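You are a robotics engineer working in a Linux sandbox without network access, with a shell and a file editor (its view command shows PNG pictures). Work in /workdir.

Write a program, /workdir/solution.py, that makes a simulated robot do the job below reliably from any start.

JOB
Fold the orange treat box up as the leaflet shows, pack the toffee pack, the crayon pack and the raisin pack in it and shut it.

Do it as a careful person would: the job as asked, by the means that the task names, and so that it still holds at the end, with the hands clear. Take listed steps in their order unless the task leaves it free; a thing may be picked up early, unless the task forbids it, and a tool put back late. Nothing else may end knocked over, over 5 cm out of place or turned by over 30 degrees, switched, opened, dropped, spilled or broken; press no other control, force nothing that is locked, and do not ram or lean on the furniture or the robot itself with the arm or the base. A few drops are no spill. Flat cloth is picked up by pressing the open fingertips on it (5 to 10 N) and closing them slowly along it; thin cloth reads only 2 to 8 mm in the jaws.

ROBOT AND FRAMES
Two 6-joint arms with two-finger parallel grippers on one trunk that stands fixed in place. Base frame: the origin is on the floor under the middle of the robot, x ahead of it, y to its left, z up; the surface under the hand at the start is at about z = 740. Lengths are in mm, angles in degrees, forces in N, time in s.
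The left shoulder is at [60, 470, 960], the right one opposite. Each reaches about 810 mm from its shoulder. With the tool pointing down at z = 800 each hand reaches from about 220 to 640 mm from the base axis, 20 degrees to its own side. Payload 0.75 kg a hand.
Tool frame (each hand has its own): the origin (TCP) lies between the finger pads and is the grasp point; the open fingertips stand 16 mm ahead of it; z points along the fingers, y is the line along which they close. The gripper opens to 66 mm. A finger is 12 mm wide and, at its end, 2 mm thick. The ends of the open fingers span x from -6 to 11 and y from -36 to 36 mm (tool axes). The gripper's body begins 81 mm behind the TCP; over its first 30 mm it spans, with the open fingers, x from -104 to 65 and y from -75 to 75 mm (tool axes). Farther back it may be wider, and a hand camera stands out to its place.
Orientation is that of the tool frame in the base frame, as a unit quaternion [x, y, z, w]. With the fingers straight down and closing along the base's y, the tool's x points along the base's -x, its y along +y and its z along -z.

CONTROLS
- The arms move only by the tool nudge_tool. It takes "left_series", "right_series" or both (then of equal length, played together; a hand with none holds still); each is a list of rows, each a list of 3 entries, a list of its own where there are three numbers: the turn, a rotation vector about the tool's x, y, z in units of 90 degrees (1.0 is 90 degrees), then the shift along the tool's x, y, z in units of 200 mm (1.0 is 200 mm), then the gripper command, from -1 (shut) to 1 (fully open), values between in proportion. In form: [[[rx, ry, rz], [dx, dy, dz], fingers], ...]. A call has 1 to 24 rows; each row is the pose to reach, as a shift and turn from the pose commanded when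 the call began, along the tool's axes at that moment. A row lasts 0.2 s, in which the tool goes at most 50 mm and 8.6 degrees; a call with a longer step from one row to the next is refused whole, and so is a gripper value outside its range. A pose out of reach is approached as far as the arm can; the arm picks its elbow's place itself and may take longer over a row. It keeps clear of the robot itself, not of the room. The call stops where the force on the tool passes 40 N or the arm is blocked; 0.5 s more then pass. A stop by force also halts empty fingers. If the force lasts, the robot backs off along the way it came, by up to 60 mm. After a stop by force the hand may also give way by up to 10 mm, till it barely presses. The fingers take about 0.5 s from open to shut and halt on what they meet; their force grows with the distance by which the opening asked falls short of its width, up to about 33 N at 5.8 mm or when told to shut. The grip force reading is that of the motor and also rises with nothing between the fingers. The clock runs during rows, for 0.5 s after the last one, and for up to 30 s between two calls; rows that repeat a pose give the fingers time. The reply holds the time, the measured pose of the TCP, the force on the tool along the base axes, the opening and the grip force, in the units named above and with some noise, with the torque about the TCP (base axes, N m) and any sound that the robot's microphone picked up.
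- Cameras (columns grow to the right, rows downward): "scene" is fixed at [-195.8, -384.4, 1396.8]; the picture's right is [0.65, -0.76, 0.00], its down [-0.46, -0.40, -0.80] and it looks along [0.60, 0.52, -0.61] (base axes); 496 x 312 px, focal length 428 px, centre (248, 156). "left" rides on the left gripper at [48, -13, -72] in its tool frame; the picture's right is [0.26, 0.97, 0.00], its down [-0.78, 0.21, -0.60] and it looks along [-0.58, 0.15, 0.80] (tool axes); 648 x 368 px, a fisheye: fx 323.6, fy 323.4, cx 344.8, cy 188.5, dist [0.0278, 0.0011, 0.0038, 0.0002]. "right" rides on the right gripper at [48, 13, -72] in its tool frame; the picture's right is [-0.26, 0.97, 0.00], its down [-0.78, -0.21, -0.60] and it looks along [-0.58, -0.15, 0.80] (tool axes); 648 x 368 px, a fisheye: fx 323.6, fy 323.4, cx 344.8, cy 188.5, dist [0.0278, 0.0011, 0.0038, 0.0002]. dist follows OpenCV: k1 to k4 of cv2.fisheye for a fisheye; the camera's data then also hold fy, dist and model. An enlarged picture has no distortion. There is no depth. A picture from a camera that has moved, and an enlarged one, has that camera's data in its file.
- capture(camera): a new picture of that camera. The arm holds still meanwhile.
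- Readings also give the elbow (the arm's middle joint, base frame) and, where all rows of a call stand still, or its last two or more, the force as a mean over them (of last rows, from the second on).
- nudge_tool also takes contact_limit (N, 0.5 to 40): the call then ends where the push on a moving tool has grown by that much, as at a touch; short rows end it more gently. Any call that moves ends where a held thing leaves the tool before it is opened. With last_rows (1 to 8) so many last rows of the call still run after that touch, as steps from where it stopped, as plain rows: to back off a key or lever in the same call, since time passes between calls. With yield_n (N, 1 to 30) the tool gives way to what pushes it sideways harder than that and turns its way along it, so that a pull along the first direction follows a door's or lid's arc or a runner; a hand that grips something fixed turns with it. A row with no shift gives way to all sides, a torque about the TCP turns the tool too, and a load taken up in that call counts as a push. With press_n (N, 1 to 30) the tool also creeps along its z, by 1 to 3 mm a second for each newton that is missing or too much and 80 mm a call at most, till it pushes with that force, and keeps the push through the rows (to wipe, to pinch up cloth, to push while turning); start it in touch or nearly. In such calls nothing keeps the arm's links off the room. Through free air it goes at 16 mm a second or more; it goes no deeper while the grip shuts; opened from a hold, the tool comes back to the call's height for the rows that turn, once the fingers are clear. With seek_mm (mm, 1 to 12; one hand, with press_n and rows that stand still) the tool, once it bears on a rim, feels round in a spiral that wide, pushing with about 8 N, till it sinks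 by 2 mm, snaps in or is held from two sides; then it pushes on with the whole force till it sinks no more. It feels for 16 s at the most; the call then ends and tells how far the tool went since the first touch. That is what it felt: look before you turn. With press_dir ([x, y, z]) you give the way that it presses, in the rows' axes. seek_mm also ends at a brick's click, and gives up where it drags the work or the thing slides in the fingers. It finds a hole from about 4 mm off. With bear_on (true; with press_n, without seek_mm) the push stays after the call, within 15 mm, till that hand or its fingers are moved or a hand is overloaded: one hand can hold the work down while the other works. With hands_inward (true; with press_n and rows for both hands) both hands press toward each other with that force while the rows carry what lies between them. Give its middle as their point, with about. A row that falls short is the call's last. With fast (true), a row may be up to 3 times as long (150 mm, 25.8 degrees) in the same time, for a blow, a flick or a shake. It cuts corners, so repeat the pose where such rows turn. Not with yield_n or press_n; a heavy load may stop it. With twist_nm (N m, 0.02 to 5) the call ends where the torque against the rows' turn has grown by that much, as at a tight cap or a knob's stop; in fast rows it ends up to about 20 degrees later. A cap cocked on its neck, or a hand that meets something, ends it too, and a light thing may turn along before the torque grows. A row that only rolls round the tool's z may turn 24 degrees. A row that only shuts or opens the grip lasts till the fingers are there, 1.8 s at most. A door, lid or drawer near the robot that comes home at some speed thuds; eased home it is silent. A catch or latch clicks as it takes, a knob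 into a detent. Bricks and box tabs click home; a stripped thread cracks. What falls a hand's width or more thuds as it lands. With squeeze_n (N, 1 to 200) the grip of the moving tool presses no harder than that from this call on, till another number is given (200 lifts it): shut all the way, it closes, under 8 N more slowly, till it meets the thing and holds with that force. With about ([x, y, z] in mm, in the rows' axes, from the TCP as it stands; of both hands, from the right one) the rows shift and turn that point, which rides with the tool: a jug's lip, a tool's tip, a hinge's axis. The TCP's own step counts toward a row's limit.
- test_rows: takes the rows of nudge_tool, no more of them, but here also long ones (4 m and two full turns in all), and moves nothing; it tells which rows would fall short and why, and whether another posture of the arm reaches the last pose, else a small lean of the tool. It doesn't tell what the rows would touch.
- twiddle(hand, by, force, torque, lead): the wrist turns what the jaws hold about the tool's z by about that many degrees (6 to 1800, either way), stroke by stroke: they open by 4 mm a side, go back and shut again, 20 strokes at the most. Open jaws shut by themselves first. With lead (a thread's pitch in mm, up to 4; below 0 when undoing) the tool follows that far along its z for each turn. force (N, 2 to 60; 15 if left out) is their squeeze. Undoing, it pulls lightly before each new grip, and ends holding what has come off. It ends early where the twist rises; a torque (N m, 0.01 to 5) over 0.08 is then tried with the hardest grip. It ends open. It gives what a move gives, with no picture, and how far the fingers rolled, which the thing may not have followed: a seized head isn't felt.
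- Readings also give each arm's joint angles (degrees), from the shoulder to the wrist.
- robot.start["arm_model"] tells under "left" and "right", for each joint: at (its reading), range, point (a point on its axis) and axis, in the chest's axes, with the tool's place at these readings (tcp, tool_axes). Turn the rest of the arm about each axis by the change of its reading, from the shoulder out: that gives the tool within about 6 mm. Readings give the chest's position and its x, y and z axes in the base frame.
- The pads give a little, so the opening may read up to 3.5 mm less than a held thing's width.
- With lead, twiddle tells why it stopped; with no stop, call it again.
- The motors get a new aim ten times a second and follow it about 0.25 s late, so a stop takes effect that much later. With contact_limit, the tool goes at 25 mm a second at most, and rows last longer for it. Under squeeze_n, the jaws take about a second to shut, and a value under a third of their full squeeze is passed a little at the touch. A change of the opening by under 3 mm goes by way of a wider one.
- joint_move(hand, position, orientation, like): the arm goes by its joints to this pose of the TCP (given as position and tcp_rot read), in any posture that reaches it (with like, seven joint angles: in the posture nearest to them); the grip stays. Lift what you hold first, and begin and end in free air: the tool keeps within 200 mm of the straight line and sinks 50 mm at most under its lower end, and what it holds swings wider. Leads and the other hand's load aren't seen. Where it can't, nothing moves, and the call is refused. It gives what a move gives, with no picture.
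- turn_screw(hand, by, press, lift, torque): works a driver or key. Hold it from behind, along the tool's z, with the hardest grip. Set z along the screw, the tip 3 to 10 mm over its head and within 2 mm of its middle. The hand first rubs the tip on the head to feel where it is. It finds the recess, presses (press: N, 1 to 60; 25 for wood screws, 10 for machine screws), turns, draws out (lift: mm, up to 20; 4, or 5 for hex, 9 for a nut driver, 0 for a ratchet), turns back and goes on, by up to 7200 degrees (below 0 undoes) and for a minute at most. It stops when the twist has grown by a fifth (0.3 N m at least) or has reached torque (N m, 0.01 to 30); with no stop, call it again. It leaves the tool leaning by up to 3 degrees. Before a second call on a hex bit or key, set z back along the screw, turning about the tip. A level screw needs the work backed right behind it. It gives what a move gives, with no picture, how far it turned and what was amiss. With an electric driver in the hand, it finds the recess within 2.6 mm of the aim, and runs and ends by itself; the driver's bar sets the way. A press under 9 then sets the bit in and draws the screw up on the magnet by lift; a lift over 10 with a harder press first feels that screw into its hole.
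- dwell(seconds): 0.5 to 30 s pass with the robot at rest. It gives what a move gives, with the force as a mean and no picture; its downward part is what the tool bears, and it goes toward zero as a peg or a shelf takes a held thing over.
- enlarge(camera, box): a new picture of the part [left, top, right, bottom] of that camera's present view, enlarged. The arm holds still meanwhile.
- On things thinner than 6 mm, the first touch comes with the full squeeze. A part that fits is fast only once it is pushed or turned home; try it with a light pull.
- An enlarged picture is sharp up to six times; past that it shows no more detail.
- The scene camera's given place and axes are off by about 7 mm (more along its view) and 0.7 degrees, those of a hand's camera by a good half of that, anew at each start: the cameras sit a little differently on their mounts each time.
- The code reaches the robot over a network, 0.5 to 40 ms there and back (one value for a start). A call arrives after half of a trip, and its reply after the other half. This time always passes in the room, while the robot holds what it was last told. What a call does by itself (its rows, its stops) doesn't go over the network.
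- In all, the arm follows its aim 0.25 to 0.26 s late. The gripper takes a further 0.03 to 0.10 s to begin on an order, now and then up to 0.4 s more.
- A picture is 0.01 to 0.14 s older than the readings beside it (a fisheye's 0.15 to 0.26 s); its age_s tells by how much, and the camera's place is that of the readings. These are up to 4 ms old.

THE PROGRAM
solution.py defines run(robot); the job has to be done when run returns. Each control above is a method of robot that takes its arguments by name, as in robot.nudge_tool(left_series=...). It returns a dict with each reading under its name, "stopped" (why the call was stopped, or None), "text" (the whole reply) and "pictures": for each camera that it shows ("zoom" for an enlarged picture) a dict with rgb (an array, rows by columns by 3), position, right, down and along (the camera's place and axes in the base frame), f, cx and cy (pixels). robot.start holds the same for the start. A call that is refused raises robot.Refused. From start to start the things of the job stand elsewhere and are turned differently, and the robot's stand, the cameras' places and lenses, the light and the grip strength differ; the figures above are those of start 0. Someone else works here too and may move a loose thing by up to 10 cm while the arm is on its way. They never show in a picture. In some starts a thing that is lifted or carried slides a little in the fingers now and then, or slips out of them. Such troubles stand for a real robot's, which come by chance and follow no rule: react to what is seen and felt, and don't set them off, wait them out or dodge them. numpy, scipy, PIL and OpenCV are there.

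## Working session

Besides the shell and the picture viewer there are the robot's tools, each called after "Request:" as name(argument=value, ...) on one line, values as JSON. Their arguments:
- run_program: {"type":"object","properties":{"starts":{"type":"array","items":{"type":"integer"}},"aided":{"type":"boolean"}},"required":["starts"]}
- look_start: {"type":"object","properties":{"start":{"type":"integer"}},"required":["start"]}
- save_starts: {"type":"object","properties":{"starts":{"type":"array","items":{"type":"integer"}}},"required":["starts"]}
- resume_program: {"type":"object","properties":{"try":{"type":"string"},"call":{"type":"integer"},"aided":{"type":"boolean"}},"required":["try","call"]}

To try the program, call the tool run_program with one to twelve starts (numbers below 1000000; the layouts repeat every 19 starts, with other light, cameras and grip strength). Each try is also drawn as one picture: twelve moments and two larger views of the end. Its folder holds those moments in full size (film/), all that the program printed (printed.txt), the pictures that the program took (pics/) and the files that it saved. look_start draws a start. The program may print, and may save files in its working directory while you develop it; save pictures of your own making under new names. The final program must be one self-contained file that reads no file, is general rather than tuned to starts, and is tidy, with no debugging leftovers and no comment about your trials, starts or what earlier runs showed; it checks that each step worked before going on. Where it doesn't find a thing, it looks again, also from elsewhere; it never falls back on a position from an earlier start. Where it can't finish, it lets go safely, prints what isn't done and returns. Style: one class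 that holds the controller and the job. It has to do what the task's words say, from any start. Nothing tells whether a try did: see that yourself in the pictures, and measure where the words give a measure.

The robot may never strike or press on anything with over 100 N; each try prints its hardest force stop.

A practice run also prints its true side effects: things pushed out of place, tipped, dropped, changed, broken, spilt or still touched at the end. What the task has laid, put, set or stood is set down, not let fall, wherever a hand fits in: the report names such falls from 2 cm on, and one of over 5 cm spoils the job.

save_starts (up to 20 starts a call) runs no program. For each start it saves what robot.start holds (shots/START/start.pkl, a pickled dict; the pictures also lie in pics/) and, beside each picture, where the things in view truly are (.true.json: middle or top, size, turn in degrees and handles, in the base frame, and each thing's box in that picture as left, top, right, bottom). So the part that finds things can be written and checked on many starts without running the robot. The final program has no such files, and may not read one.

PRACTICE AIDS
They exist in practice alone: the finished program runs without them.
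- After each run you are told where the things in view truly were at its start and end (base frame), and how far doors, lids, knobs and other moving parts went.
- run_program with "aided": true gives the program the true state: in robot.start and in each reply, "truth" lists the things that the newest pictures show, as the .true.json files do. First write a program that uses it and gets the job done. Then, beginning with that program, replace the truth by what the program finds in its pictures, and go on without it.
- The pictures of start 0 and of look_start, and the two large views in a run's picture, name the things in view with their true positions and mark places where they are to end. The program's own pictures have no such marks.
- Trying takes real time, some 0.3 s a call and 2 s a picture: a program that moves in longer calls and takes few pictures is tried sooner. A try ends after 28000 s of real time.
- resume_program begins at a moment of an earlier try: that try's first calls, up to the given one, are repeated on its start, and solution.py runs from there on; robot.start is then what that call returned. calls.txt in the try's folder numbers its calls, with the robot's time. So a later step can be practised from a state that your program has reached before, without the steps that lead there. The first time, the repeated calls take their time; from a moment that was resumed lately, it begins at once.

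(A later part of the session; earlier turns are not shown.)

```bash
cd /workdir && cat src/d_poses.py src/m_ctrl.py
```

```text
# Where the hands wait, and where on the table the box stands for each part of the job, within both arms' reach.
PARKED = {"left": np.array([340.0, 310.0, 950.0]), "right": np.array([340.0, -230.0, 950.0])}
FOLDING_SPOT, PACKING_SPOT, RIGHT_WING_SPOT, CLOSING_SPOT = (362, 112), (360, 55), (368, -25), (382, 75)
# Poses (fingertips, facing, lean, toward) from which each hand's camera is calibrated on the flat blank.
SURVEY = {
    "left": [((370, 191, 898), 164, 43, 12), ((391, 151, 855), -55, 50, -73), ((303, 253, 893), -41, 46, -126),
             ((300, 150, 900), 0, 0, 0), ((490, 246, 855), 47, 42, -151), ((359, 80, 835), 24, 49, 46),
             ((504, 226, 863), 155, 38, -62)],
    "right": [((292, 36, 876), -37, 30, -9), ((323, 107, 909), -36, 38, 87), ((300, -20, 880), 20, 20, 40),
              ((348, -45, 867), 88, 43, 1), ((340, -32, 845), 103, 34, -53), ((334, -118, 857), 62, 50, 114),
              ((493, -56, 864), 108, 48, 111)]}
# Poses from which the right hand looks for the packs.
SEARCH = [((285, -95, 950), 0, 20, 180), ((270, 0, 930), -8, 28, 160), ((390, -60, 950), 0, 10, 160),
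          ((290, -170, 940), 0, 24, 180), ((300, 40, 910), -10, 25, 130)]
# Poses in the box's frame from which a hand looks at the box.
LOOKS = {
    "left": {"top": ((-60, 60, 150), 0, 0, 0), "ears": ((5, 150, 150), -90, 12, -90),
             "side": ((15, 130, 190), -90, 12, -90), "front": ((-70, 40, 190), 0, 10, 0)},
    "right": {"top": ((-60, -70, 150), 0, 15, 45), "side": ((15, -130, 190), 90, 15, 90),
              "front": ((-70, -20, 190), 0, 15, 20)}}
WATCH = (0, 170, 190), attitude(-90, 20, -90), FULL
# The attitudes (facing, lean, toward) of the hand that sweeps an ear, with the ear at 0, 50 and 130 degrees.
EAR_ATTITUDES = {("left", "back"): [(180, 45, -83), (172, 45, -60), (132, 45, -56)],
                 ("left", "front"): [(168, 39, -108), (168, 38, -95), (168, 38, -90)],
                 ("right", "back"): [(60, 41, 100), (27, 31, 55), (-20, 36, 24)],
                 ("right", "front"): [(-20, 23, 92), (-28, 24, 85), (-34, 24, 82)]}
# The outer fingertip's way (y, z) as it creases the top of an upright side flap.
CREASE = [(82, 69), (74, 68), (66, 62), (61, 54), (61, 48)]
# The inner fingertip's way (y, z, opening, tilt) over a raised side flap, and over one that was rolled before.
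ROLL = [(165, 54, 46, 10), (135, 56, 46, 10), (110, 68, 46, 10), (88, 73, 46, 10), (72, 71, 46, 10),
        (62, 60, 46, 10), (58, 50, 46, 10), (58, 36, 42, 10)]
ROLL_AGAIN = [(110, 62, 50, 34), (80, 62, 50, 34), (46, 64, 50, 34), (54, 56, 36, 22), (58, 48, 32, 12), (58, 36, 34, 10)]
# How far the fingers lean forward on a pack that goes into the tray, and on one that is only put aside.
PACKING_LEAN, LEANS = 28, (28, 18, 8, 0, -10)
# The y along which a pack is carried past the lid and the cabinet, and how high above the table.
LANE, CARRY = -148.0, 30.0
TRIES = 4


def sin_cos(degrees):
    return np.sin(np.radians(degrees)), np.cos(np.radians(degrees))


def swung(out, normal, degrees):
    """The way out from a crease and the inward normal of a flap that is folded up from a panel."""
    sin, cos = sin_cos(degrees)
    return out * cos + normal * sin, normal * cos - out * sin


def stand_off(normal, frame):
    """How far the middle of the shut fingertips stays from the middle of a card that they touch."""
    return CARD / 2 + 5.5 * abs(normal @ frame[:, 0]) + 2 * abs(normal @ frame[:, 1])


def pinch_pose(x, y, z, tilt, span, width):
    """One fingertip on a wall beside its left ear, the other farther out and raised by the tilt."""
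    return np.array([x, y, z]) + turn(X, tilt) @ Y * span / 2, attitude(0, tilt, 90), width


def crank_pose(end, angle):
    """The fingers on the left ear of the back (end 1) or front wall (end -1), rolled along with the wall."""
    out, normal = swung(end * X, UP, angle)
    lean = np.interp(angle, (0, 60, 120, 170), (45, 38, 38, 45))
    fingers = attitude(0, lean, np.interp(angle, (60, 140), (-90, -90 if end > 0 else -104)))[:, 2]
    along, closing = swung(Y, normal, np.degrees(np.arctan(fingers @ normal / (fingers @ Y))))
    frame = np.c_[np.cross(closing, fingers), closing, fingers]
    frame = frame * (-1, -1, 1) if frame[:, 0] @ out < 0 else frame
    return np.array([end * 51.5, 80, CARD / 2]) + 25 * out + 29 * along + 12 * fingers, frame


def ear_pose(hand, wall, standing, angle, gap=0.0):
    """The shut fingertips behind an ear that is folded by this angle, on a wall that stands at that one."""
    frame = attitude(*(np.interp(angle, (0, 50, 130), knots) for knots in zip(*EAR_ATTITUDES[hand, wall])))
    out, normal = swung(ENDS[wall] * X, UP, standing)
    along, inward = swung(SIDE[hand] * Y, normal, angle)
    point = np.array([ENDS[wall] * 51.5, SIDE[hand] * 80, CARD / 2]) + np.interp(angle, (0, 120), (11, 20)) * out
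    point = point + 35 * along - inward * (stand_off(inward, frame) + gap)
    return np.maximum(point, (-np.inf, -np.inf, 16)), frame


def ramp_pose(side, y, z, width=56.0):
    """The outer fingertip at this place across a side flap, its pad leaning like a ramp."""
    frame = turn(X, -side * 34) @ attitude(0)
    return np.array([0, side * y, z]) - side * frame[:, 1] * width / 2, frame, width


def under_flap(side, angle):
    """The outer finger under a side flap that is raised by this angle: first the pad bears it, then the tip."""
    (sin, cos), (ramp_sin, ramp_cos) = sin_cos(angle), sin_cos(max(angle, 51))
    return ramp_pose(side, 81 + 106 * cos - 36 * ramp_cos, CARD / 2 + 106 * sin - 36 * ramp_sin)


def roll_pose(side, y, z, width, tilt=0.0):
    """The inner fingertip at this place across a side flap, the other one outside it."""
    frame = turn(X, -side * tilt) @ attitude(0, 30, 0)
    return np.array([0, side * y, z + 2.6]) + side * frame[:, 1] * width / 2, frame, width


def lid_axes(slope, back):
    """The lid's crease, the way out along it and its inward normal, with the lid this far forward of upright."""
    return np.array([51.5, 0, CARD / 2]) + 49 * swung(X, UP, back)[0], *swung(UP, -X, slope)


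def wing_pose(side, angle, slope, back):
    """The fingers on a lid wing from above, rolled along with it."""
    crease, out, normal = lid_axes(slope, back)
    along = swung(side * Y, normal, angle)[0]
    fingers, across = swung(-out, -along, np.interp(angle, (0, 50, 110, 150), (15, 15, 28, 25)))
    return crease + side * 72 * Y + 62 * out + 29 * along, np.c_[-across, np.cross(across, fingers), fingers]


def tuck_pose(angle, slope, back, slant=8.0):
    """The fingers on the tuck flap from its left end, rolled along with it."""
    crease, out, normal = lid_axes(slope, back)
    along = swung(out, normal, angle)[0]
    fingers, across = swung(-Y, -along, slant)
    return crease + 100 * out + 55 * Y + 22 * along, np.c_[-across, np.cross(across, fingers), fingers]


def tuck_touch(slope, angle, back, gap=0.0):
    """The shut fingertips on the outside of the tuck flap."""
    frame = attitude(90, np.interp(slope + angle, (80, 100), (24, 36)), 0)
    crease, out, normal = lid_axes(slope, back)
    along, inward = swung(out, normal, angle)
    return crease - 15 * Y + 100 * out + 22 * along - inward * (stand_off(inward, frame) + gap), frame, 0.0


def tuck_straddle(slope, angle, shift, width=None, reach=27.0):
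    """The lower fingertip on the outside of the tuck flap; without a width, the upper one is on the lid."""
    lean = np.clip(np.interp(slope + angle, (100, 160), (36, 48)) + max(slope - 58, 0) / 4, 30, 52)
    closing = swung(X, UP, lean)[0]
    crease, out, normal = lid_axes(slope, 92)
    along, inward = swung(out, normal, angle)
    point = 100 * out + reach * along - inward * CARD / 2
    width = -(point @ normal + CARD / 2) / (closing @ normal) if width is None else width
    return crease + (shift, -12, 0) + point + closing * width / 2, attitude(90, lean, 0), width


def lid_touch(slope, shift, gap):
    """The shut fingertips on the outside of the lid."""
    frame = attitude(0, 8, -90)
    crease, out, normal = lid_axes(slope, 84)
    return crease + (shift, 38, 0) + 52 * out - normal * (stand_off(normal, frame) + gap), frame, 0.0


class BoxPacker:
    """Drives both arms and does the job."""

    def __init__(self, robot):
        self.robot = robot
        self.reply = robot.start
        self.arms = {hand: make_arm(robot.start, hand) for hand in HANDS}
        self.options, self.clicks, self.edge = {}, 0, -220.0
        self.origin, self.axes, self.angles = np.array([360.0, 125.0, TABLE]), np.eye(3), dict.fromkeys(HINGES, 0.0)
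        self.packs, self.packed, self.carried, self.holding, self.view = {}, {}, None, {}, None

    # ------------------------------------------------------------------ arms

    def pose(self, hand, aimed=False):
        """Where the middle of the fingertips is (or is aimed), and the tool axes, in the base frame."""
        arm = self.arms[hand]
        place, frame = forward(arm, (arm.goal if aimed else arm.read) + arm.offset)[:2]
        return place + frame @ TIP, frame

    def joints_for(self, hand, tip, frame, near=None):
        """Joint readings that put the fingertips at a pose, or None where it is out of reach."""
        arm = self.arms[hand]
        q = inverse(arm, tip - frame @ TIP, frame, (arm.goal if near is None else near) + arm.offset)
        if q is None or np.any(q - arm.offset < JOINT_LOW) or np.any(q - arm.offset > JOINT_HIGH):
            return None
        return q - arm.offset

    def take_reply(self, reply):
        self.reply = reply
        self.clicks += bool(re.search(r"heard:.*click", reply["text"]))
        for hand, arm in self.arms.items():
            angles = np.radians(reply[hand + "_joint angles"])[JOINTS]
            frame = Rotation.from_quat(reply[hand + "_tcp_rot"]).as_matrix()
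            q = inverse(arm, np.array(reply[hand + "_position"]), frame, angles)
            arm.read = angles if q is None else q

    def send(self, tracks):
        """Plays, for each hand, an equally long list of (joint command, opening)."""
        count = len(next(iter(tracks.values())))
        before = {hand: self.arms[hand].sent for hand in tracks}
        rows = []
        for k in range(count):
            parts = 1
            for hand, track in tracks.items():
                a, b = (forward(self.arms[hand], q) for q in (before[hand], track[k][0]))
                size = max(np.linalg.norm(a[0] - b[0]) / 46, np.linalg.norm(rotvec(a[1].T @ b[1])) / 0.14)
                parts = max(parts, int(np.ceil(size)))
            for part in range(1, parts + 1):
                rows.append({hand: (before[hand] + (track[k][0] - before[hand]) * part / parts, track[k][1])
                             for hand, track in tracks.items()})
            before = {hand: track[k][0] for hand, track in tracks.items()}
        for first in range(0, len(rows), 24):
            batch, series = rows[first:first + 24], {}
            for hand in tracks:
                arm = self.arms[hand]
                p0, r0 = forward(arm, arm.sent)[:2]
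                series[hand + "_series"] = [
                    [(rotvec(r0.T @ r) / (np.pi / 2)).tolist(), (r0.T @ (p - p0) / 200).tolist(), 2 * width / FULL - 1]
                    for (p, r, _, _), width in ((forward(arm, row[hand][0]), row[hand][1]) for row in batch)]
            try:
                self.take_reply(self.robot.nudge_tool(**series, **self.options))
            except self.robot.Refused as refusal:
                for hand in tracks:
                    self.arms[hand].goal = self.arms[hand].read.copy()
                raise Setback("a move was refused: %s" % refusal)
            self.options = {}
            stopped = self.reply["stopped"] or ("out of reach" if "out of reach" in self.reply["text"] else "")
            for hand, arm in self.arms.items():
                if hand in tracks:
                    arm.sent, arm.width = batch[-1][hand]
                if stopped and (hand in tracks or hand + " hand" in stopped):
                    arm.sent = arm.read.copy()
            if "left the tool" in stopped:
                done = first + int(re.search(r"row (\d+)", stopped).group(1)) - 1
                return self.send({hand: [row[hand] for row in rows[done:]] for hand in tracks})
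            if stopped:
                for hand in tracks:
                    self.arms[hand].goal = self.arms[hand].read.copy()
                raise Setback("a move was cut short: " + stopped)

    def follow(self, paths, hold=0, free=True):
        """Follows lists of (joint readings, opening), leading each joint by what friction holds it back."""
        count = max(len(path) for path in paths.values()) + hold
        tracks, runs = {}, {}
        for hand, path in paths.items():
            arm = self.arms[hand]
            at, command, run, track = arm.read.copy(), arm.sent - arm.lead, np.zeros(6), []
            for k in range(count):
                q, width = path[min(k, len(path) - 1)]
                step = q - at
                moves = np.abs(step) > np.radians(0.03)
                command = np.where(moves, q - np.where(step > 0, arm.lag[1], arm.lag[0]), command)
                run = np.where(moves, np.where(run * step > 0, run + step, step), run)
                at = np.where(moves, q, at)
                arm.lead = arm.extra + (deflection(arm, q, arm.push) if arm.push.any() else 0)
                track.append((command + arm.lead, width))
            arm.goal, tracks[hand], runs[hand] = path[-1][0], track, run
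        self.send(tracks)
        if free and hold:
            for hand, run in runs.items():
                arm = self.arms[hand]
                miss = arm.read - arm.sent - np.where(run > 0, arm.lag[1], arm.lag[0])
                astray = (np.abs(run) > np.radians(1.0)) & (np.abs(miss) > 2.5 * LAG_SPREAD)
                arm.sent = arm.sent + miss * astray
                for j in np.flatnonzero((np.abs(run) > np.radians(0.1)) & ~astray):
                    arm.lag[int(run[j] > 0), j] += 0.6 * miss[j]
                arm.lag = np.clip(arm.lag, JOINT_LAG - LAG_SPREAD, JOINT_LAG + LAG_SPREAD)

    def plan(self, hand, poses, step=8.0):
        """Joint path along straight lines through poses (tip, frame, opening) of the base frame."""
        arm = self.arms[hand]
        tip, frame = self.pose(hand, aimed=True)
        q, width, path = arm.goal, arm.width, []
        for to_tip, to_frame, to_width in poses:
            to_width = width if to_width is None else to_width
            twist = rotvec(frame.T @ to_frame)
            parts = int(max(1, np.ceil(np.linalg.norm(to_tip - tip) / step),
                            np.ceil(np.degrees(np.linalg.norm(twist)) / min(7.0, step / 2))))
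            for t in np.arange(1, parts + 1) / parts:
                q = self.joints_for(hand, tip + (to_tip - tip) * t, frame @ rot(twist * t), q)
                if q is None:
                    raise Setback("the %s hand cannot reach %s" % (hand, np.round(to_tip)))
                path.append((q, width + (to_width - width) * t))
            tip, frame, width = to_tip, to_frame, to_width
        return path

    def settle(self, hands, within=0.8, tries=3):
        """Corrects hands in free air until their fingertips are where they are aimed."""
        for _ in range(tries):
            late = [hand for hand in hands
                    if np.linalg.norm(self.pose(hand)[0] - self.pose(hand, aimed=True)[0]) > within]
            if not late:
                return
            self.follow({hand: [(self.arms[hand].goal, self.arms[hand].width)] for hand in late}, hold=1)

    def insist(self, hands, tries=2):
        """Leans harder on what holds the hands back from where they are aimed."""
        for _ in range(tries):
            for hand in hands:
                arm = self.arms[hand]
                arm.extra = np.clip(arm.extra + (arm.goal - arm.read) * SOFT_JOINTS, -0.14, 0.14)
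            self.follow({hand: [(self.arms[hand].goal, self.arms[hand].width)] for hand in hands}, hold=1, free=False)

    def posture(self, hand, tip, frame):
        """Joint readings for a pose with the wrist not flipped, or None."""
        arm = self.arms[hand]
        for roll, twist in ((0, 0), (1.4, 0), (-1.4, 0), (0, 2), (0, -2), (1.4, 2), (1.4, -2), (-1.4, 2), (-1.4, -2)):
            q = inverse(arm, tip - frame @ TIP, frame, np.array([arm.rest[0], 0.6, 1.6, roll, 1.0, twist]))
            if q is not None:
                q = (q - arm.offset + np.pi) % (2 * np.pi) - np.pi
                if q[4] > 0 and np.all(q > JOINT_LOW) and np.all(q < JOINT_HIGH):
                    return q
        return None

    def clear_way(self, hand, goal, width, margin):
        """Joint readings to pass through, up to the goal, that keep clear of the box, the room and the other arm."""
        arm, other = self.arms[hand], self.arms[OTHER[hand]]
        other, box = arm_shape(other, other.goal, other.width), self.to_base(box_points(self.angles))

        def clearance(q):
            shape = arm_shape(arm, q, width)
            return min(arm_gap(shape, other) - 4, room_left(shape, self.edge) - 8, gap_to_hand(shape, box) - margin,
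                       shape.points[:, 2].min() - TABLE - 15 - margin)

        def lifted(q):
            place, frame = forward(arm, q + arm.offset)[:2]
            return [self.joints_for(hand, place + frame @ TIP + np.array(shift) * (1, SIDE[hand], 1), frame, q)
                    for shift in ((0, 0, 60), (0, 70, 40), (0, 80, 120))]

        @lru_cache(maxsize=None)
        def leg(first, last):
            count = 3 + int(np.abs(stops[last] - stops[first]).max() / 0.12)
            return min(clearance(q) for q in np.linspace(stops[first], stops[last], count))

        stops = [arm.goal, goal, self.posture(hand, PARKED[hand], attitude(0))] + lifted(arm.goal) + lifted(goal)
        ways = [(0, *out, *hub, *back, 1) for out in ((), (3,), (4,), (5,)) for hub in ((), (2,))
                for back in ((), (6,), (7,), (8,))]
        ways = [list(zip(way, way[1:])) for way in ways if all(stops[k] is not None for k in way)]
        ways.sort(key=lambda way: sum(np.abs(stops[a] - stops[b]).max() + 0.1 for a, b in way))
        enough = min(16.0, clearance(arm.goal) - 2, clearance(goal) - 2)
        chosen = next((way for way in ways if all(leg(*pair) >= enough for pair in way)), None)
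        chosen = chosen or max(ways, key=lambda way: min(leg(*pair) for pair in way))
        return [stops[last] for _, last in chosen]

    def travel(self, hand, tip, frame, width=None, hold=0, margin=0.0):
        """Goes by the joints, through free air, to a pose of the base frame."""
        arm = self.arms[hand]
        goal = self.posture(hand, np.asarray(tip, float), frame)
        if goal is None:
            raise Setback("the %s hand cannot reach %s" % (hand, np.round(tip)))
        width = arm.width if width is None else width
        if np.abs(goal - arm.goal).max() < 0.02 and width == arm.width:
            return
        path, at = [], arm.goal
        for stop in self.clear_way(hand, goal, max(width, self.reply[hand + "_grip_width"]), margin):
            path += [(q, width) for q in np.linspace(at, stop, 2 + int(np.abs(stop - at).max() / 0.13))[1:]]
            at = stop
        self.follow({hand: path}, hold=hold)

    def approach(self, hand, point, frame, width=None, **options):
        """Travels to a pose of the box's frame."""
        self.travel(hand, self.to_base(point), self.axes @ frame, width, **options)

    def park(self, hand):
        self.travel(hand, PARKED[hand], attitude(0), FULL)

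    def press(self, hand, force):
        """Bears down on what the fingertips touch, without sliding, until the hand is moved again."""
        arm = self.arms[hand]
        lead = deflection(arm, arm.read, -force * UP)
        slack = (arm.lag[0] - arm.lag[1]) / 2
        command = arm.read - arm.lag.mean(0) + lead + np.clip(lead, -slack, slack)
        arm.goal = arm.read.copy()
        self.send({hand: [(arm.sent + (command - arm.sent) * t, arm.width) for t in (0.5, 1.0)]})

    def bear(self, hand, force):
        """Has a hand bear down with this force on top of its next moves."""
        self.arms[hand].push = -force * UP

    def relax(self, hand):
        """Has a hand push on nothing from its next move on."""
        self.arms[hand].push, self.arms[hand].extra = np.zeros(3), np.zeros(6)

    def loosen(self, hand, width):
        """Takes all push off a hand where it is, and only then opens its fingers."""
        arm = self.arms[hand]
        self.relax(hand)
        arm.lead = np.zeros(6)
        self.press(hand, 0)
        self.squeeze(200)
        self.follow({hand: [(arm.read, width)]}, hold=2, free=False)

    def squeeze(self, force):
        """Limits the grip of the hand that moves next."""
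        self.options = {"squeeze_n": force}

    def wait(self, seconds):
        self.take_reply(self.robot.dwell(seconds=seconds))

    def to_base(self, points):
        return self.origin + np.asarray(points, float) @ self.axes.T

    def to_box(self, point):
        return (np.asarray(point, float) - self.origin) @ self.axes

    def go(self, step=8.0, hold=0, free=False, exact=False, **routes):
        """Moves hands together through waypoints (point, frame, opening) given in the box's frame."""
        paths = {}
        for hand, route in routes.items():
            frame, poses = self.pose(hand, aimed=True)[1], []
            for point, *more in route:
                frame = self.axes @ more[0] if more and more[0] is not None else frame
                poses.append((self.to_base(point), frame, more[1] if len(more) > 1 else None))
            paths[hand] = self.plan(hand, poses, step)
        self.follow(paths, hold=max(hold, int(exact)), free=free or exact)
        if exact:
            self.settle(list(routes))

    def move(self, hand, *route, **options):
        self.go(**options, **{hand: route})

    def aim(self, hand):
        """The pose at which a hand is aimed, in the box's frame."""
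        tip, frame = self.pose(hand, aimed=True)
        return self.to_box(tip), self.axes.T @ frame

    def tip(self, hand):
        """Where a hand's fingertips are, in the box's frame."""
        return self.to_box(self.pose(hand)[0])
```

```bash
cd /workdir && cat src/n_look.py && sed -n 1,300p src/p_job.py
```

```text
    # ------------------------------------------------------------------ looking

    def snap(self, hand):
        """A picture from a hand's camera, placed by the arm's calibration."""
        arm = self.arms[hand]
        picture = self.robot.capture(camera=hand)["pictures"][hand]
        return make_view(picture, *camera_pose(arm, arm.read + arm.offset, arm.mount))

    def box_pose(self):
        return np.r_[self.origin[:2], np.degrees(np.arctan2(self.axes[1, 0], self.axes[0, 0]))]

    def put_box(self, x, y, degrees=0.0, z=TABLE):
        self.origin, self.axes = np.array([x, y, z], float), turn(UP, degrees)

    def calibrate(self):
        """Finds the flat blank, and from pictures of it how far the arms and cameras are from where they read."""
        sightings, mounts, blank = [], {}, self.box_pose()
        for hand in HANDS:
            self.park(OTHER[hand])
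            views = []
            for tip, *angles in SURVEY[hand]:
                self.travel(hand, tip, attitude(*angles), FULL, hold=2, margin=25.0)
                views.append(self.snap(hand))
                fit = locate_camera(views[-1], blank)
                for degrees in (-25, 25):
                    if fit.share < 0.8:
                        fit = max(fit, locate_camera(views[-1], blank + (0, 0, degrees)), key=lambda fit: fit.share * fit.good)
                if fit.share >= 0.8 and fit.good >= 60:
                    sightings.append((hand, self.arms[hand].read.copy(), fit))
                    blank = (blank + fit.blank) / 2 if len(sightings) > 1 else fit.blank
            mounts[hand] = locate_mount(self.arms[hand], views)
            if sum(seen == hand for seen, _, _ in sightings) < 4 or mounts[hand].good < 100:
                raise Setback("the %s hand's camera does not see enough of the flat box" % hand)
        blank, errors, misses = calibrate_arms(self.arms, sightings, mounts, blank)
        self.put_box(*blank)
        if np.sort(misses)[-2] > 5 or misses.max() > 12:
            raise Setback("the pictures of the flat box do not agree")
        for hand, arm in self.arms.items():
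            arm.offset, arm.mount = np.radians(errors[hand][:6]), errors[hand][6:]

    def fit_box(self, views, loose):
        """Fits the box's pose and folds to pictures; the loose folds may be far from what is expected."""
        def model(values):
            return placed(box_faces(dict(zip(HINGES, values[4:]))), *values[:4])

        def draw(values):
            faces = model(values)
            return [pixel_loops(view, faces) for view in views]

        guess = np.r_[self.box_pose(), TABLE, [self.angles[name] for name in HINGES]]
        spread = np.r_[20.0, 20.0, 10.0, 1.0, [25.0 if name in loose else 3.0 for name in HINGES]]
        evidences = [card_evidence(view) for view in views]
        fit = fit_outline(evidences, draw, guess, spread, guess, (16, 10, 6, 4, 3))
        if fit.share < 0.95:
            firm = fit_outline(evidences, draw, guess, np.r_[spread[:4], np.full(len(HINGES), 2.0)], guess, (16, 8, 4, 3))
            fit = max(fit, firm, key=lambda fit: fit.good * fit.share)
        if fit.share < 0.93:
            free = np.eye(len(guess))[spread > 5]
            rough = climb(list(zip(views, evidences)), lambda change: model(guess + change @ free), np.zeros(len(free)),
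                          free @ spread * 2, (0.8, 0.4, 0.2, 0.08))
            start = guess + rough @ free
            second = fit_outline(evidences, draw, np.r_[start[:3], guess[3:]], spread, start, (10, 6, 4, 3))
            fit = max(fit, second, key=lambda fit: fit.good * fit.share)
        if fit.share < 0.8:
            faces = box_faces(self.angles)
            shifts = product(range(-120, 121, 30), range(-120, 121, 30), (-30, -10, 10, 30))
            rough = climb(list(zip(views, evidences)), lambda pose: placed(faces, *pose), guess[:3],
                          np.array([150.0, 150.0, 60.0]), (0.1, 0.05, 0.02), guess[:3] + list(shifts))
            start = np.r_[rough, guess[3:]]
            moved = fit_outline(evidences, draw, start, spread, start, (16, 10, 6, 4, 3))
            fit = max(fit, moved, key=lambda fit: fit.good * fit.share)
        return fit

    def look(self, hand, pose=None, expect=None):
        """Looks at the box, from elsewhere too if need be, and updates its pose and folds."""
        self.angles.update(expect or {})
        loose = set(expect or ())
        for name in [pose] + [name for name in LOOKS[hand] if name != pose]:
            if name:
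                point, *angles = LOOKS[hand][name]
                self.approach(hand, point, attitude(*angles), FULL, hold=2)
            self.view = self.snap(hand)
            fit = self.fit_box([self.view], loose)
            if fit.share > 0.7 and fit.good > 60:
                self.put_box(*fit.values[:4])
                self.angles = dict(zip(HINGES, fit.values[4:]))
                return
            loose = set(HINGES)
        raise Setback("the box is not to be made out")

    def find_packs(self, names):
        """Looks over the table until all these packs are found."""
        missing = set(names)
        for tip, *angles in SEARCH:
            self.travel("right", tip, attitude(*angles), FULL, hold=2)
            view = self.snap("right")
            if tip == SEARCH[0][0]:
                self.edge = min(table_edge(view) or self.edge, -215.0)
            for name in sorted(missing):
                fit = locate_pack(view, name)
                if fit and fit.share > 0.6 and fit.good > 70:
                    self.packs[name] = fit
                    missing.remove(name)
            if not missing:
                return
        raise Setback("the %s pack is not to be seen" % " and the ".join(sorted(missing)))

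    # ------------------------------------------------------------------ holding and moving the box

    def hold_flap(self, hand):
        """Presses the shut fingertips on the hand's own side flap while that lies flat."""
        frame = attitude(167, 41, -104) if hand == "left" else attitude(0, 40, 90)
        y = 112 if hand == "left" else -118
        self.approach(hand, (0, y, 70), frame, 0.0)
        self.move(hand, ((0, y, 11),), step=30, exact=True)
        self.move(hand, ((0, y, 4),), step=3, hold=1)
        self.press(hand, 15)
        self.holding[hand] = (0.0, [(0, 0, 6), (0, 0, 60)])

    def hold_front(self, hand, force=8):
        """Grips the front wall and bears down on it."""
        side = SIDE[hand]
        lean, y = (6, 22) if self.angles["left inner"] > 80 else (2, 26 + 4 * side)
        point, frame = np.array([-51.5 - 0.58 * lean, side * y, 34]), turn(Y, -lean) @ attitude(side * 90, 42, -side * 90)
        self.approach(hand, point + (-9, side * 50, 75), frame, 30.0)
        self.move(hand, (point + (-4, side * 20, 35),), step=20, exact=True)
        self.move(hand, (point,), step=10)
        self.holding[hand] = (26.0, [(-5, side * 20, 32), (-22, side * 100, 70)])
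        self.grip(hand)
        self.bear(hand, force)
        self.move(hand, (point,))

    def grip(self, hand, force=200):
        """Shuts the fingers where they are aimed."""
        self.squeeze(force)
        self.follow({hand: [(self.arms[hand].goal, 0.0)]}, hold=3, free=False)

    def let_go(self, hand):
        """Ends a hand's hold on the box and draws it away."""
        if hand not in self.holding:
            return
        width, shifts = self.holding.pop(hand)
        if width:
            self.loosen(hand, width)
        self.relax(hand)
        point = self.tip(hand)
        self.move(hand, *[(point + shift,) for shift in shifts], step=15)

    def slide(self, hand, spot):
        """Slides the box to a spot by the wall that the hand grips."""
        pose, force = self.aim(hand), -self.arms[hand].push[2]
        self.bear(hand, 0)
        self.put_box(*spot, z=self.origin[2])
        self.move(hand, pose, hold=1)
        self.bear(hand, force)
        self.move(hand, pose)

    def stands_at(self, spot, within, degrees):
        pose = self.box_pose()
        return np.linalg.norm(pose[:2] - spot) < within and abs(pose[2]) < degrees

    def drag_to(self, spot, within, degrees):
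        """Drags and turns the flat box to a spot with two fingertips on its left flap."""
        point, frame = 163 * Y, attitude(-90, 15, 90)
        for _ in range(7):
            if self.stands_at(spot, within, degrees):
                return
            self.let_go("right")
            self.park("right")
            self.approach("left", point + 70 * UP, frame, FULL)
            self.move("left", (point + 14 * UP,), (point + 10 * UP,), step=30)
            self.move("left", (point + 5 * UP,), step=3, hold=1)
            self.bear("left", 10)
            self.move("left", (point + 4 * UP,), step=3)
            touch, before = np.r_[self.tip("left")[:2], 4], self.box_pose()
            start = self.to_base(touch)
            self.put_box(*spot, z=self.origin[2])
            end = touch + np.clip((self.to_base(touch) - start) / 3, -10, 10)
            self.move("left", (end, turn(UP, -before[2] / 10) @ frame), step=6, hold=1)
            self.insist(["left"])
            self.relax("left")
            self.move("left", (self.tip("left") + 4 * UP,), (self.tip("left") + 60 * UP,), step=10)
            self.look("left", "top")
        raise Setback("the box does not follow the fingers")

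    def bring(self, spot, within=15, degrees=6):
        """Slides the box to a spot by its front wall, unless it stands there."""
        for _ in range(2):
            if not self.stands_at(spot, within, degrees):
                for hand in HANDS:
                    self.let_go(hand)
                self.park("right")
                self.hold_front("left")
                self.slide("left", spot)
                self.let_go("left")
                self.look("left", "side", {"front": self.angles["front"]})

    # ------------------------------------------------------------------ walls and ears

    def lay_out(self):
        """Moves the packs out of the way and the flat box to where both hands can fold it."""
        self.park("left")
        self.find_packs(PACKS)
        awkward = [name for name, pack in self.packs.items() if not self.lies_well(pack, [])]
        for _ in range(2 * len(PACKS)):
            if awkward:
                name = self.easiest(awkward)
                self.put_aside(name)
                awkward = [other for other in awkward if other != name]
        self.park("right")
        self.look("left", "top")
        self.drag_to(FOLDING_SPOT, 7, 3)

    def tip_up_ear(self, x):
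        """Raises a flat ear a little by pinching its edge, so that a finger can get under it."""
        self.approach("left", *pinch_pose(x, 75, 60, -2.6, 60, 60))
        self.move("left", pinch_pose(x, 75, 10, -2.6, 60, 60), step=30, exact=True)
        self.move("left", pinch_pose(x, 75, 3.5, -2.6, 60, 60), step=3)
        self.move("left", pinch_pose(x, 62, 3.5, -2.6, 60, 60), step=3, hold=1)
        y = self.tip("left")[1] - 30
        self.bear("left", 12)
        self.move("left", pinch_pose(x, y, 3.5, -2.6, 60, 60), step=3)
        self.squeeze(8)
        self.move("left", pinch_pose(x, y, 3.5, -2.6, 58, 40), step=6, hold=1)
        self.move("left", *[pinch_pose(x, y, 3.5 + t / 25, t, 58.5 - t * t / 420, 36) for t in np.linspace(0, 38, 10)], step=12)
        self.bear("left", 0)
        self.move("left", pinch_pose(x, y, 9, 38, 55, 36), pinch_pose(x, y, 12, 38, FULL, FULL), step=6, hold=1)
        self.move("left", pinch_pose(x, y, 60, 23, FULL, FULL), step=20)

    def crank_wall(self, wall):
        """Takes a wall by its ear and folds it right over, so that it springs back to about upright."""
        end = ENDS[wall]
        point, frame = crank_pose(end, 0)
        sin, cos = sin_cos(self.angles["left %s ear" % wall])
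        edge, inside = np.array([point[0], 80 + 48 * cos, max(CARD / 2 + 48 * sin, 13)]), point + (0, 2, 4)
        outside = np.maximum(edge + 16 * unit(edge - inside), (-np.inf, -np.inf, 13))
        self.approach("left", outside + (0, -6, 48), frame, 20.0)
        self.move("left", (outside,), step=20, exact=True)
        self.move("left", (edge,), (inside,), step=4, hold=1)
        self.move("left", (point + 2 * UP,))
        self.holding["left"] = (30.0, [(0, 4, 10), (12 * (end > 0), 22, 70), (18 * (end > 0), 28, 110)])
        self.grip("left")
        self.move("left", *[crank_pose(end, angle) for angle in range(10, 171, 5)], step=14, hold=1)
        self.wait(10)
        self.move("left", *[crank_pose(end, angle) for angle in range(140, 79, -10)], step=14, hold=1)
        self.let_go("left")

    def raise_walls(self):
        """Stands up the back wall and the front wall."""
        flat = [wall for wall in ENDS if self.angles[wall] < 30]
        if len(flat) == len(ENDS):
            self.drag_to(FOLDING_SPOT, 12, 4)
        self.hold_flap("right")
        self.look("left", "ears")
        for attempt in range(5):
            low = [wall for wall in flat if self.angles["left %s ear" % wall] < 12]
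            if not low:
                break
            if attempt == 4:
                raise Setback("an ear does not come up")
            for wall in low:
                self.tip_up_ear(70 * ENDS[wall])
            self.look("left", "ears", {"left %s ear" % wall: 20 for wall in low})
        for wall in flat:
            self.crank_wall(wall)
            self.look("left", "side", {wall: 78, "left %s ear" % wall: 5})
            if self.angles[wall] < 60:
                raise Setback("the %s wall does not stand" % wall)

    def fold_ear(self, hand, wall):
        """Sweeps an ear right round, so that it springs back to about square."""
        side, standing = SIDE[hand], self.angles[wall]
        start, frame = ear_pose(hand, wall, standing, 0, 38)
        self.approach(hand, start + (0, side * 42, 45), frame, 0.0)
        self.move(hand, (start + (0, side * 18, 10),), step=30, exact=True)
        self.move(hand, (start,), step=15)
        self.move(hand, *[ear_pose(hand, wall, standing, angle) for angle in range(0, 161, 10)], step=10, hold=2)
        self.move(hand, *[ear_pose(hand, wall, standing, angle) for angle in range(140, 59, -20)], step=12)
        point = self.aim(hand)[0]
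        self.move(hand, (point + (0, side * 25, 50),), (point + (0, side * 30, 100),), step=20)

    def fold_ears(self):
        """Folds in the four ears, each pair while the other hand holds the box down."""
        self.bring(FOLDING_SPOT, 18, 6)
        for hand in HANDS:
            walls = [wall for wall in ENDS if self.angles["%s %s ear" % (hand, wall)] < 55]
            if not walls:
                continue
            if OTHER[hand] not in self.holding:
                self.let_go(hand)
                self.park(hand)
                self.hold_flap(OTHER[hand])
                self.look(hand, "side")
            for wall in walls:
                self.fold_ear(hand, wall)
            self.look(hand, "side", {"back": 76, **{"%s %s ear" % (hand, wall): 82 for wall in walls}})
            if any(self.angles["%s %s ear" % (hand, wall)] < 55 for wall in walls):
                raise Setback("a %s ear still stands out" % hand)

    def push_up_back(self):
        """Pushes the back wall, which the ears have drawn outward, upright again by the lid's wing."""
        self.approach("right", (125, -150, 100), attitude(0, 38, 85), 0.0)
        self.move("right", ((125, -88, 90),), step=25)
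        self.move("right", ((54, -88, 95),), step=10, hold=2)
        self.move("right", ((100, -100, 95),), ((100, -150, 120),), step=20)

    def raise_side(self, hand):
        """Gets a finger under a side flap while the other hand tips the box, raises the flap and creases its top."""
        side, holder = SIDE[hand], OTHER[hand]
        self.approach(hand, *ramp_pose(side, 202, 50))
        self.move(hand, ramp_pose(side, 202, 6), step=20, exact=True)
        point, frame = self.aim(holder)
        pivot = -side * (84 if self.angles[holder + " inner"] > 80 else 190) * Y
        swing = turn(X, side * np.degrees(31 / (190 + abs(pivot[1]))))
        self.bear(holder, 0)
        self.move(holder, (pivot + swing @ (point - pivot) + 2 * UP, swing @ frame), step=5, hold=1)
        self.move(hand, ramp_pose(side, 165, 6), hold=1)
        self.move(holder, (point, frame), step=5)
        self.bear(holder, 15)
        self.move(holder, (point,))
        self.move(hand, *[under_flap(side, angle) for angle in range(18, 85, 6)], step=12, hold=1)
        self.move(hand, *[ramp_pose(side, y, z) for y, z in CREASE], step=5, hold=2)
        self.move(hand, *[ramp_pose(side, y, z) for y, z in ((62, 70), (75, 92), (110, 114), (150, 125))], step=12)

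    def roll_side(self, hand):
        """Rolls a raised side flap over the ears and squeezes it down till its tab clicks."""
        side, clicks = SIDE[hand], self.clicks
        way = [roll_pose(side, *step) for step in (ROLL_AGAIN if self.angles[hand + " inner"] > 40 else ROLL)]
        self.approach(hand, way[0][0] + 55 * UP, *way[0][1:])
        self.move(hand, way[0], step=20, exact=True)
        self.move(hand, *way[1:-3], hold=1)
        self.angles.update({hand + " outer": 49, hand + " top": 45, hand + " inner": 64})
        self.holding[hand] = (24.0, [(0, side * 3, 60), (0, side * 60, 100)])
        self.move(hand, *way[-3:], step=6, hold=1)
        self.move(hand, roll_pose(side, 59, 26, 36), roll_pose(side, 60, 14, 30), step=6, hold=1)
        for force in (15, 18, 20):
            self.squeeze(200)
            self.move(hand, (roll_pose(side, 75, 14, 10)[0], None, 0.0), step=20, hold=5)
            self.squeeze(20)
            self.bear(hand, force)
            with suppress(Setback):
                self.move(hand, (roll_pose(side, 75, 5, 10)[0],), step=3, hold=6)
            self.loosen(hand, 22.0)
            if self.clicks > clicks:
                break
            self.move(hand, (roll_pose(side, 75, 17, 10)[0],), hold=1)
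        else:
            raise Setback("the %s wall's tab does not click" % hand)
        self.angles.update({hand + " outer": 89, hand + " top": 84, hand + " inner": 96},
                           **{"%s %s ear" % (hand, wall): 89 for wall in ENDS})
        self.let_go(hand)

    def fold_side(self, hand):
        """Folds one double side wall while the other hand holds the front wall."""
        outer = hand + " outer"
        self.bring(FOLDING_SPOT, 20, 8)
        if hand == "right" and self.angles["back"] < 83:
            if "left" not in self.holding:
                self.hold_flap("left")
                self.look("right", "side")
            self.push_up_back()
        self.let_go(hand)
        self.park(hand)
        self.let_go(OTHER[hand])
        self.hold_front(OTHER[hand], 15)
        self.look(hand, "side", {"back": 85, "front": 87})
        for _ in range(2):
            if self.angles[outer] < 33:
                self.raise_side(hand)
                self.look(hand, "side", {outer: 42, hand + " top": 30, hand + " inner": 10})
        if self.angles[outer] < 33:
            raise Setback("the %s side flap does not come up" % hand)
        if hand == "right":
            self.push_up_back()
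        self.roll_side(hand)

    def fold_sides(self):
        """Folds up both double side walls and slides the tray to where it is packed."""
        for hand in HANDS[::-1]:
            if self.angles[hand + " inner"] < 80:
                self.fold_side(hand)
        if "right" in self.holding:
            self.park("left")
            self.slide("right", PACKING_SPOT)
            self.let_go("right")
        self.look("left", "side", {"back": 84, "front": 84})
        if min(self.angles[hand + " outer"] for hand in HANDS) < 78:
            raise Setback("a side wall has sprung open")

    # ------------------------------------------------------------------ packs

    def beside(self, name):
        """The other packs that lie on the table."""
        return [pack for key, pack in self.packs.items() if key != name]

    def grip_frame(self, pack, others, leans, box, margin=4.0):
        """Tool axes, and their lean, in which the right hand can take a pack across its width."""
        others = np.concatenate([[(0, 0, 0)]] + [pack_points(other) for other in others])
        box = np.concatenate([[(0, 0, 0)], box[box[:, 2] > TABLE + 12]])

        def fits(rise, frame):
            q = self.posture("right", pack.place + rise * UP, frame)
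            if q is None or q[4] < 0.15:
                return False
            shape = arm_shape(self.arms["right"], q, pack.size[1] + 18)
            return (room_left(shape, self.edge) > 8 + margin / 4 and gap_to_hand(shape, box) > margin
```

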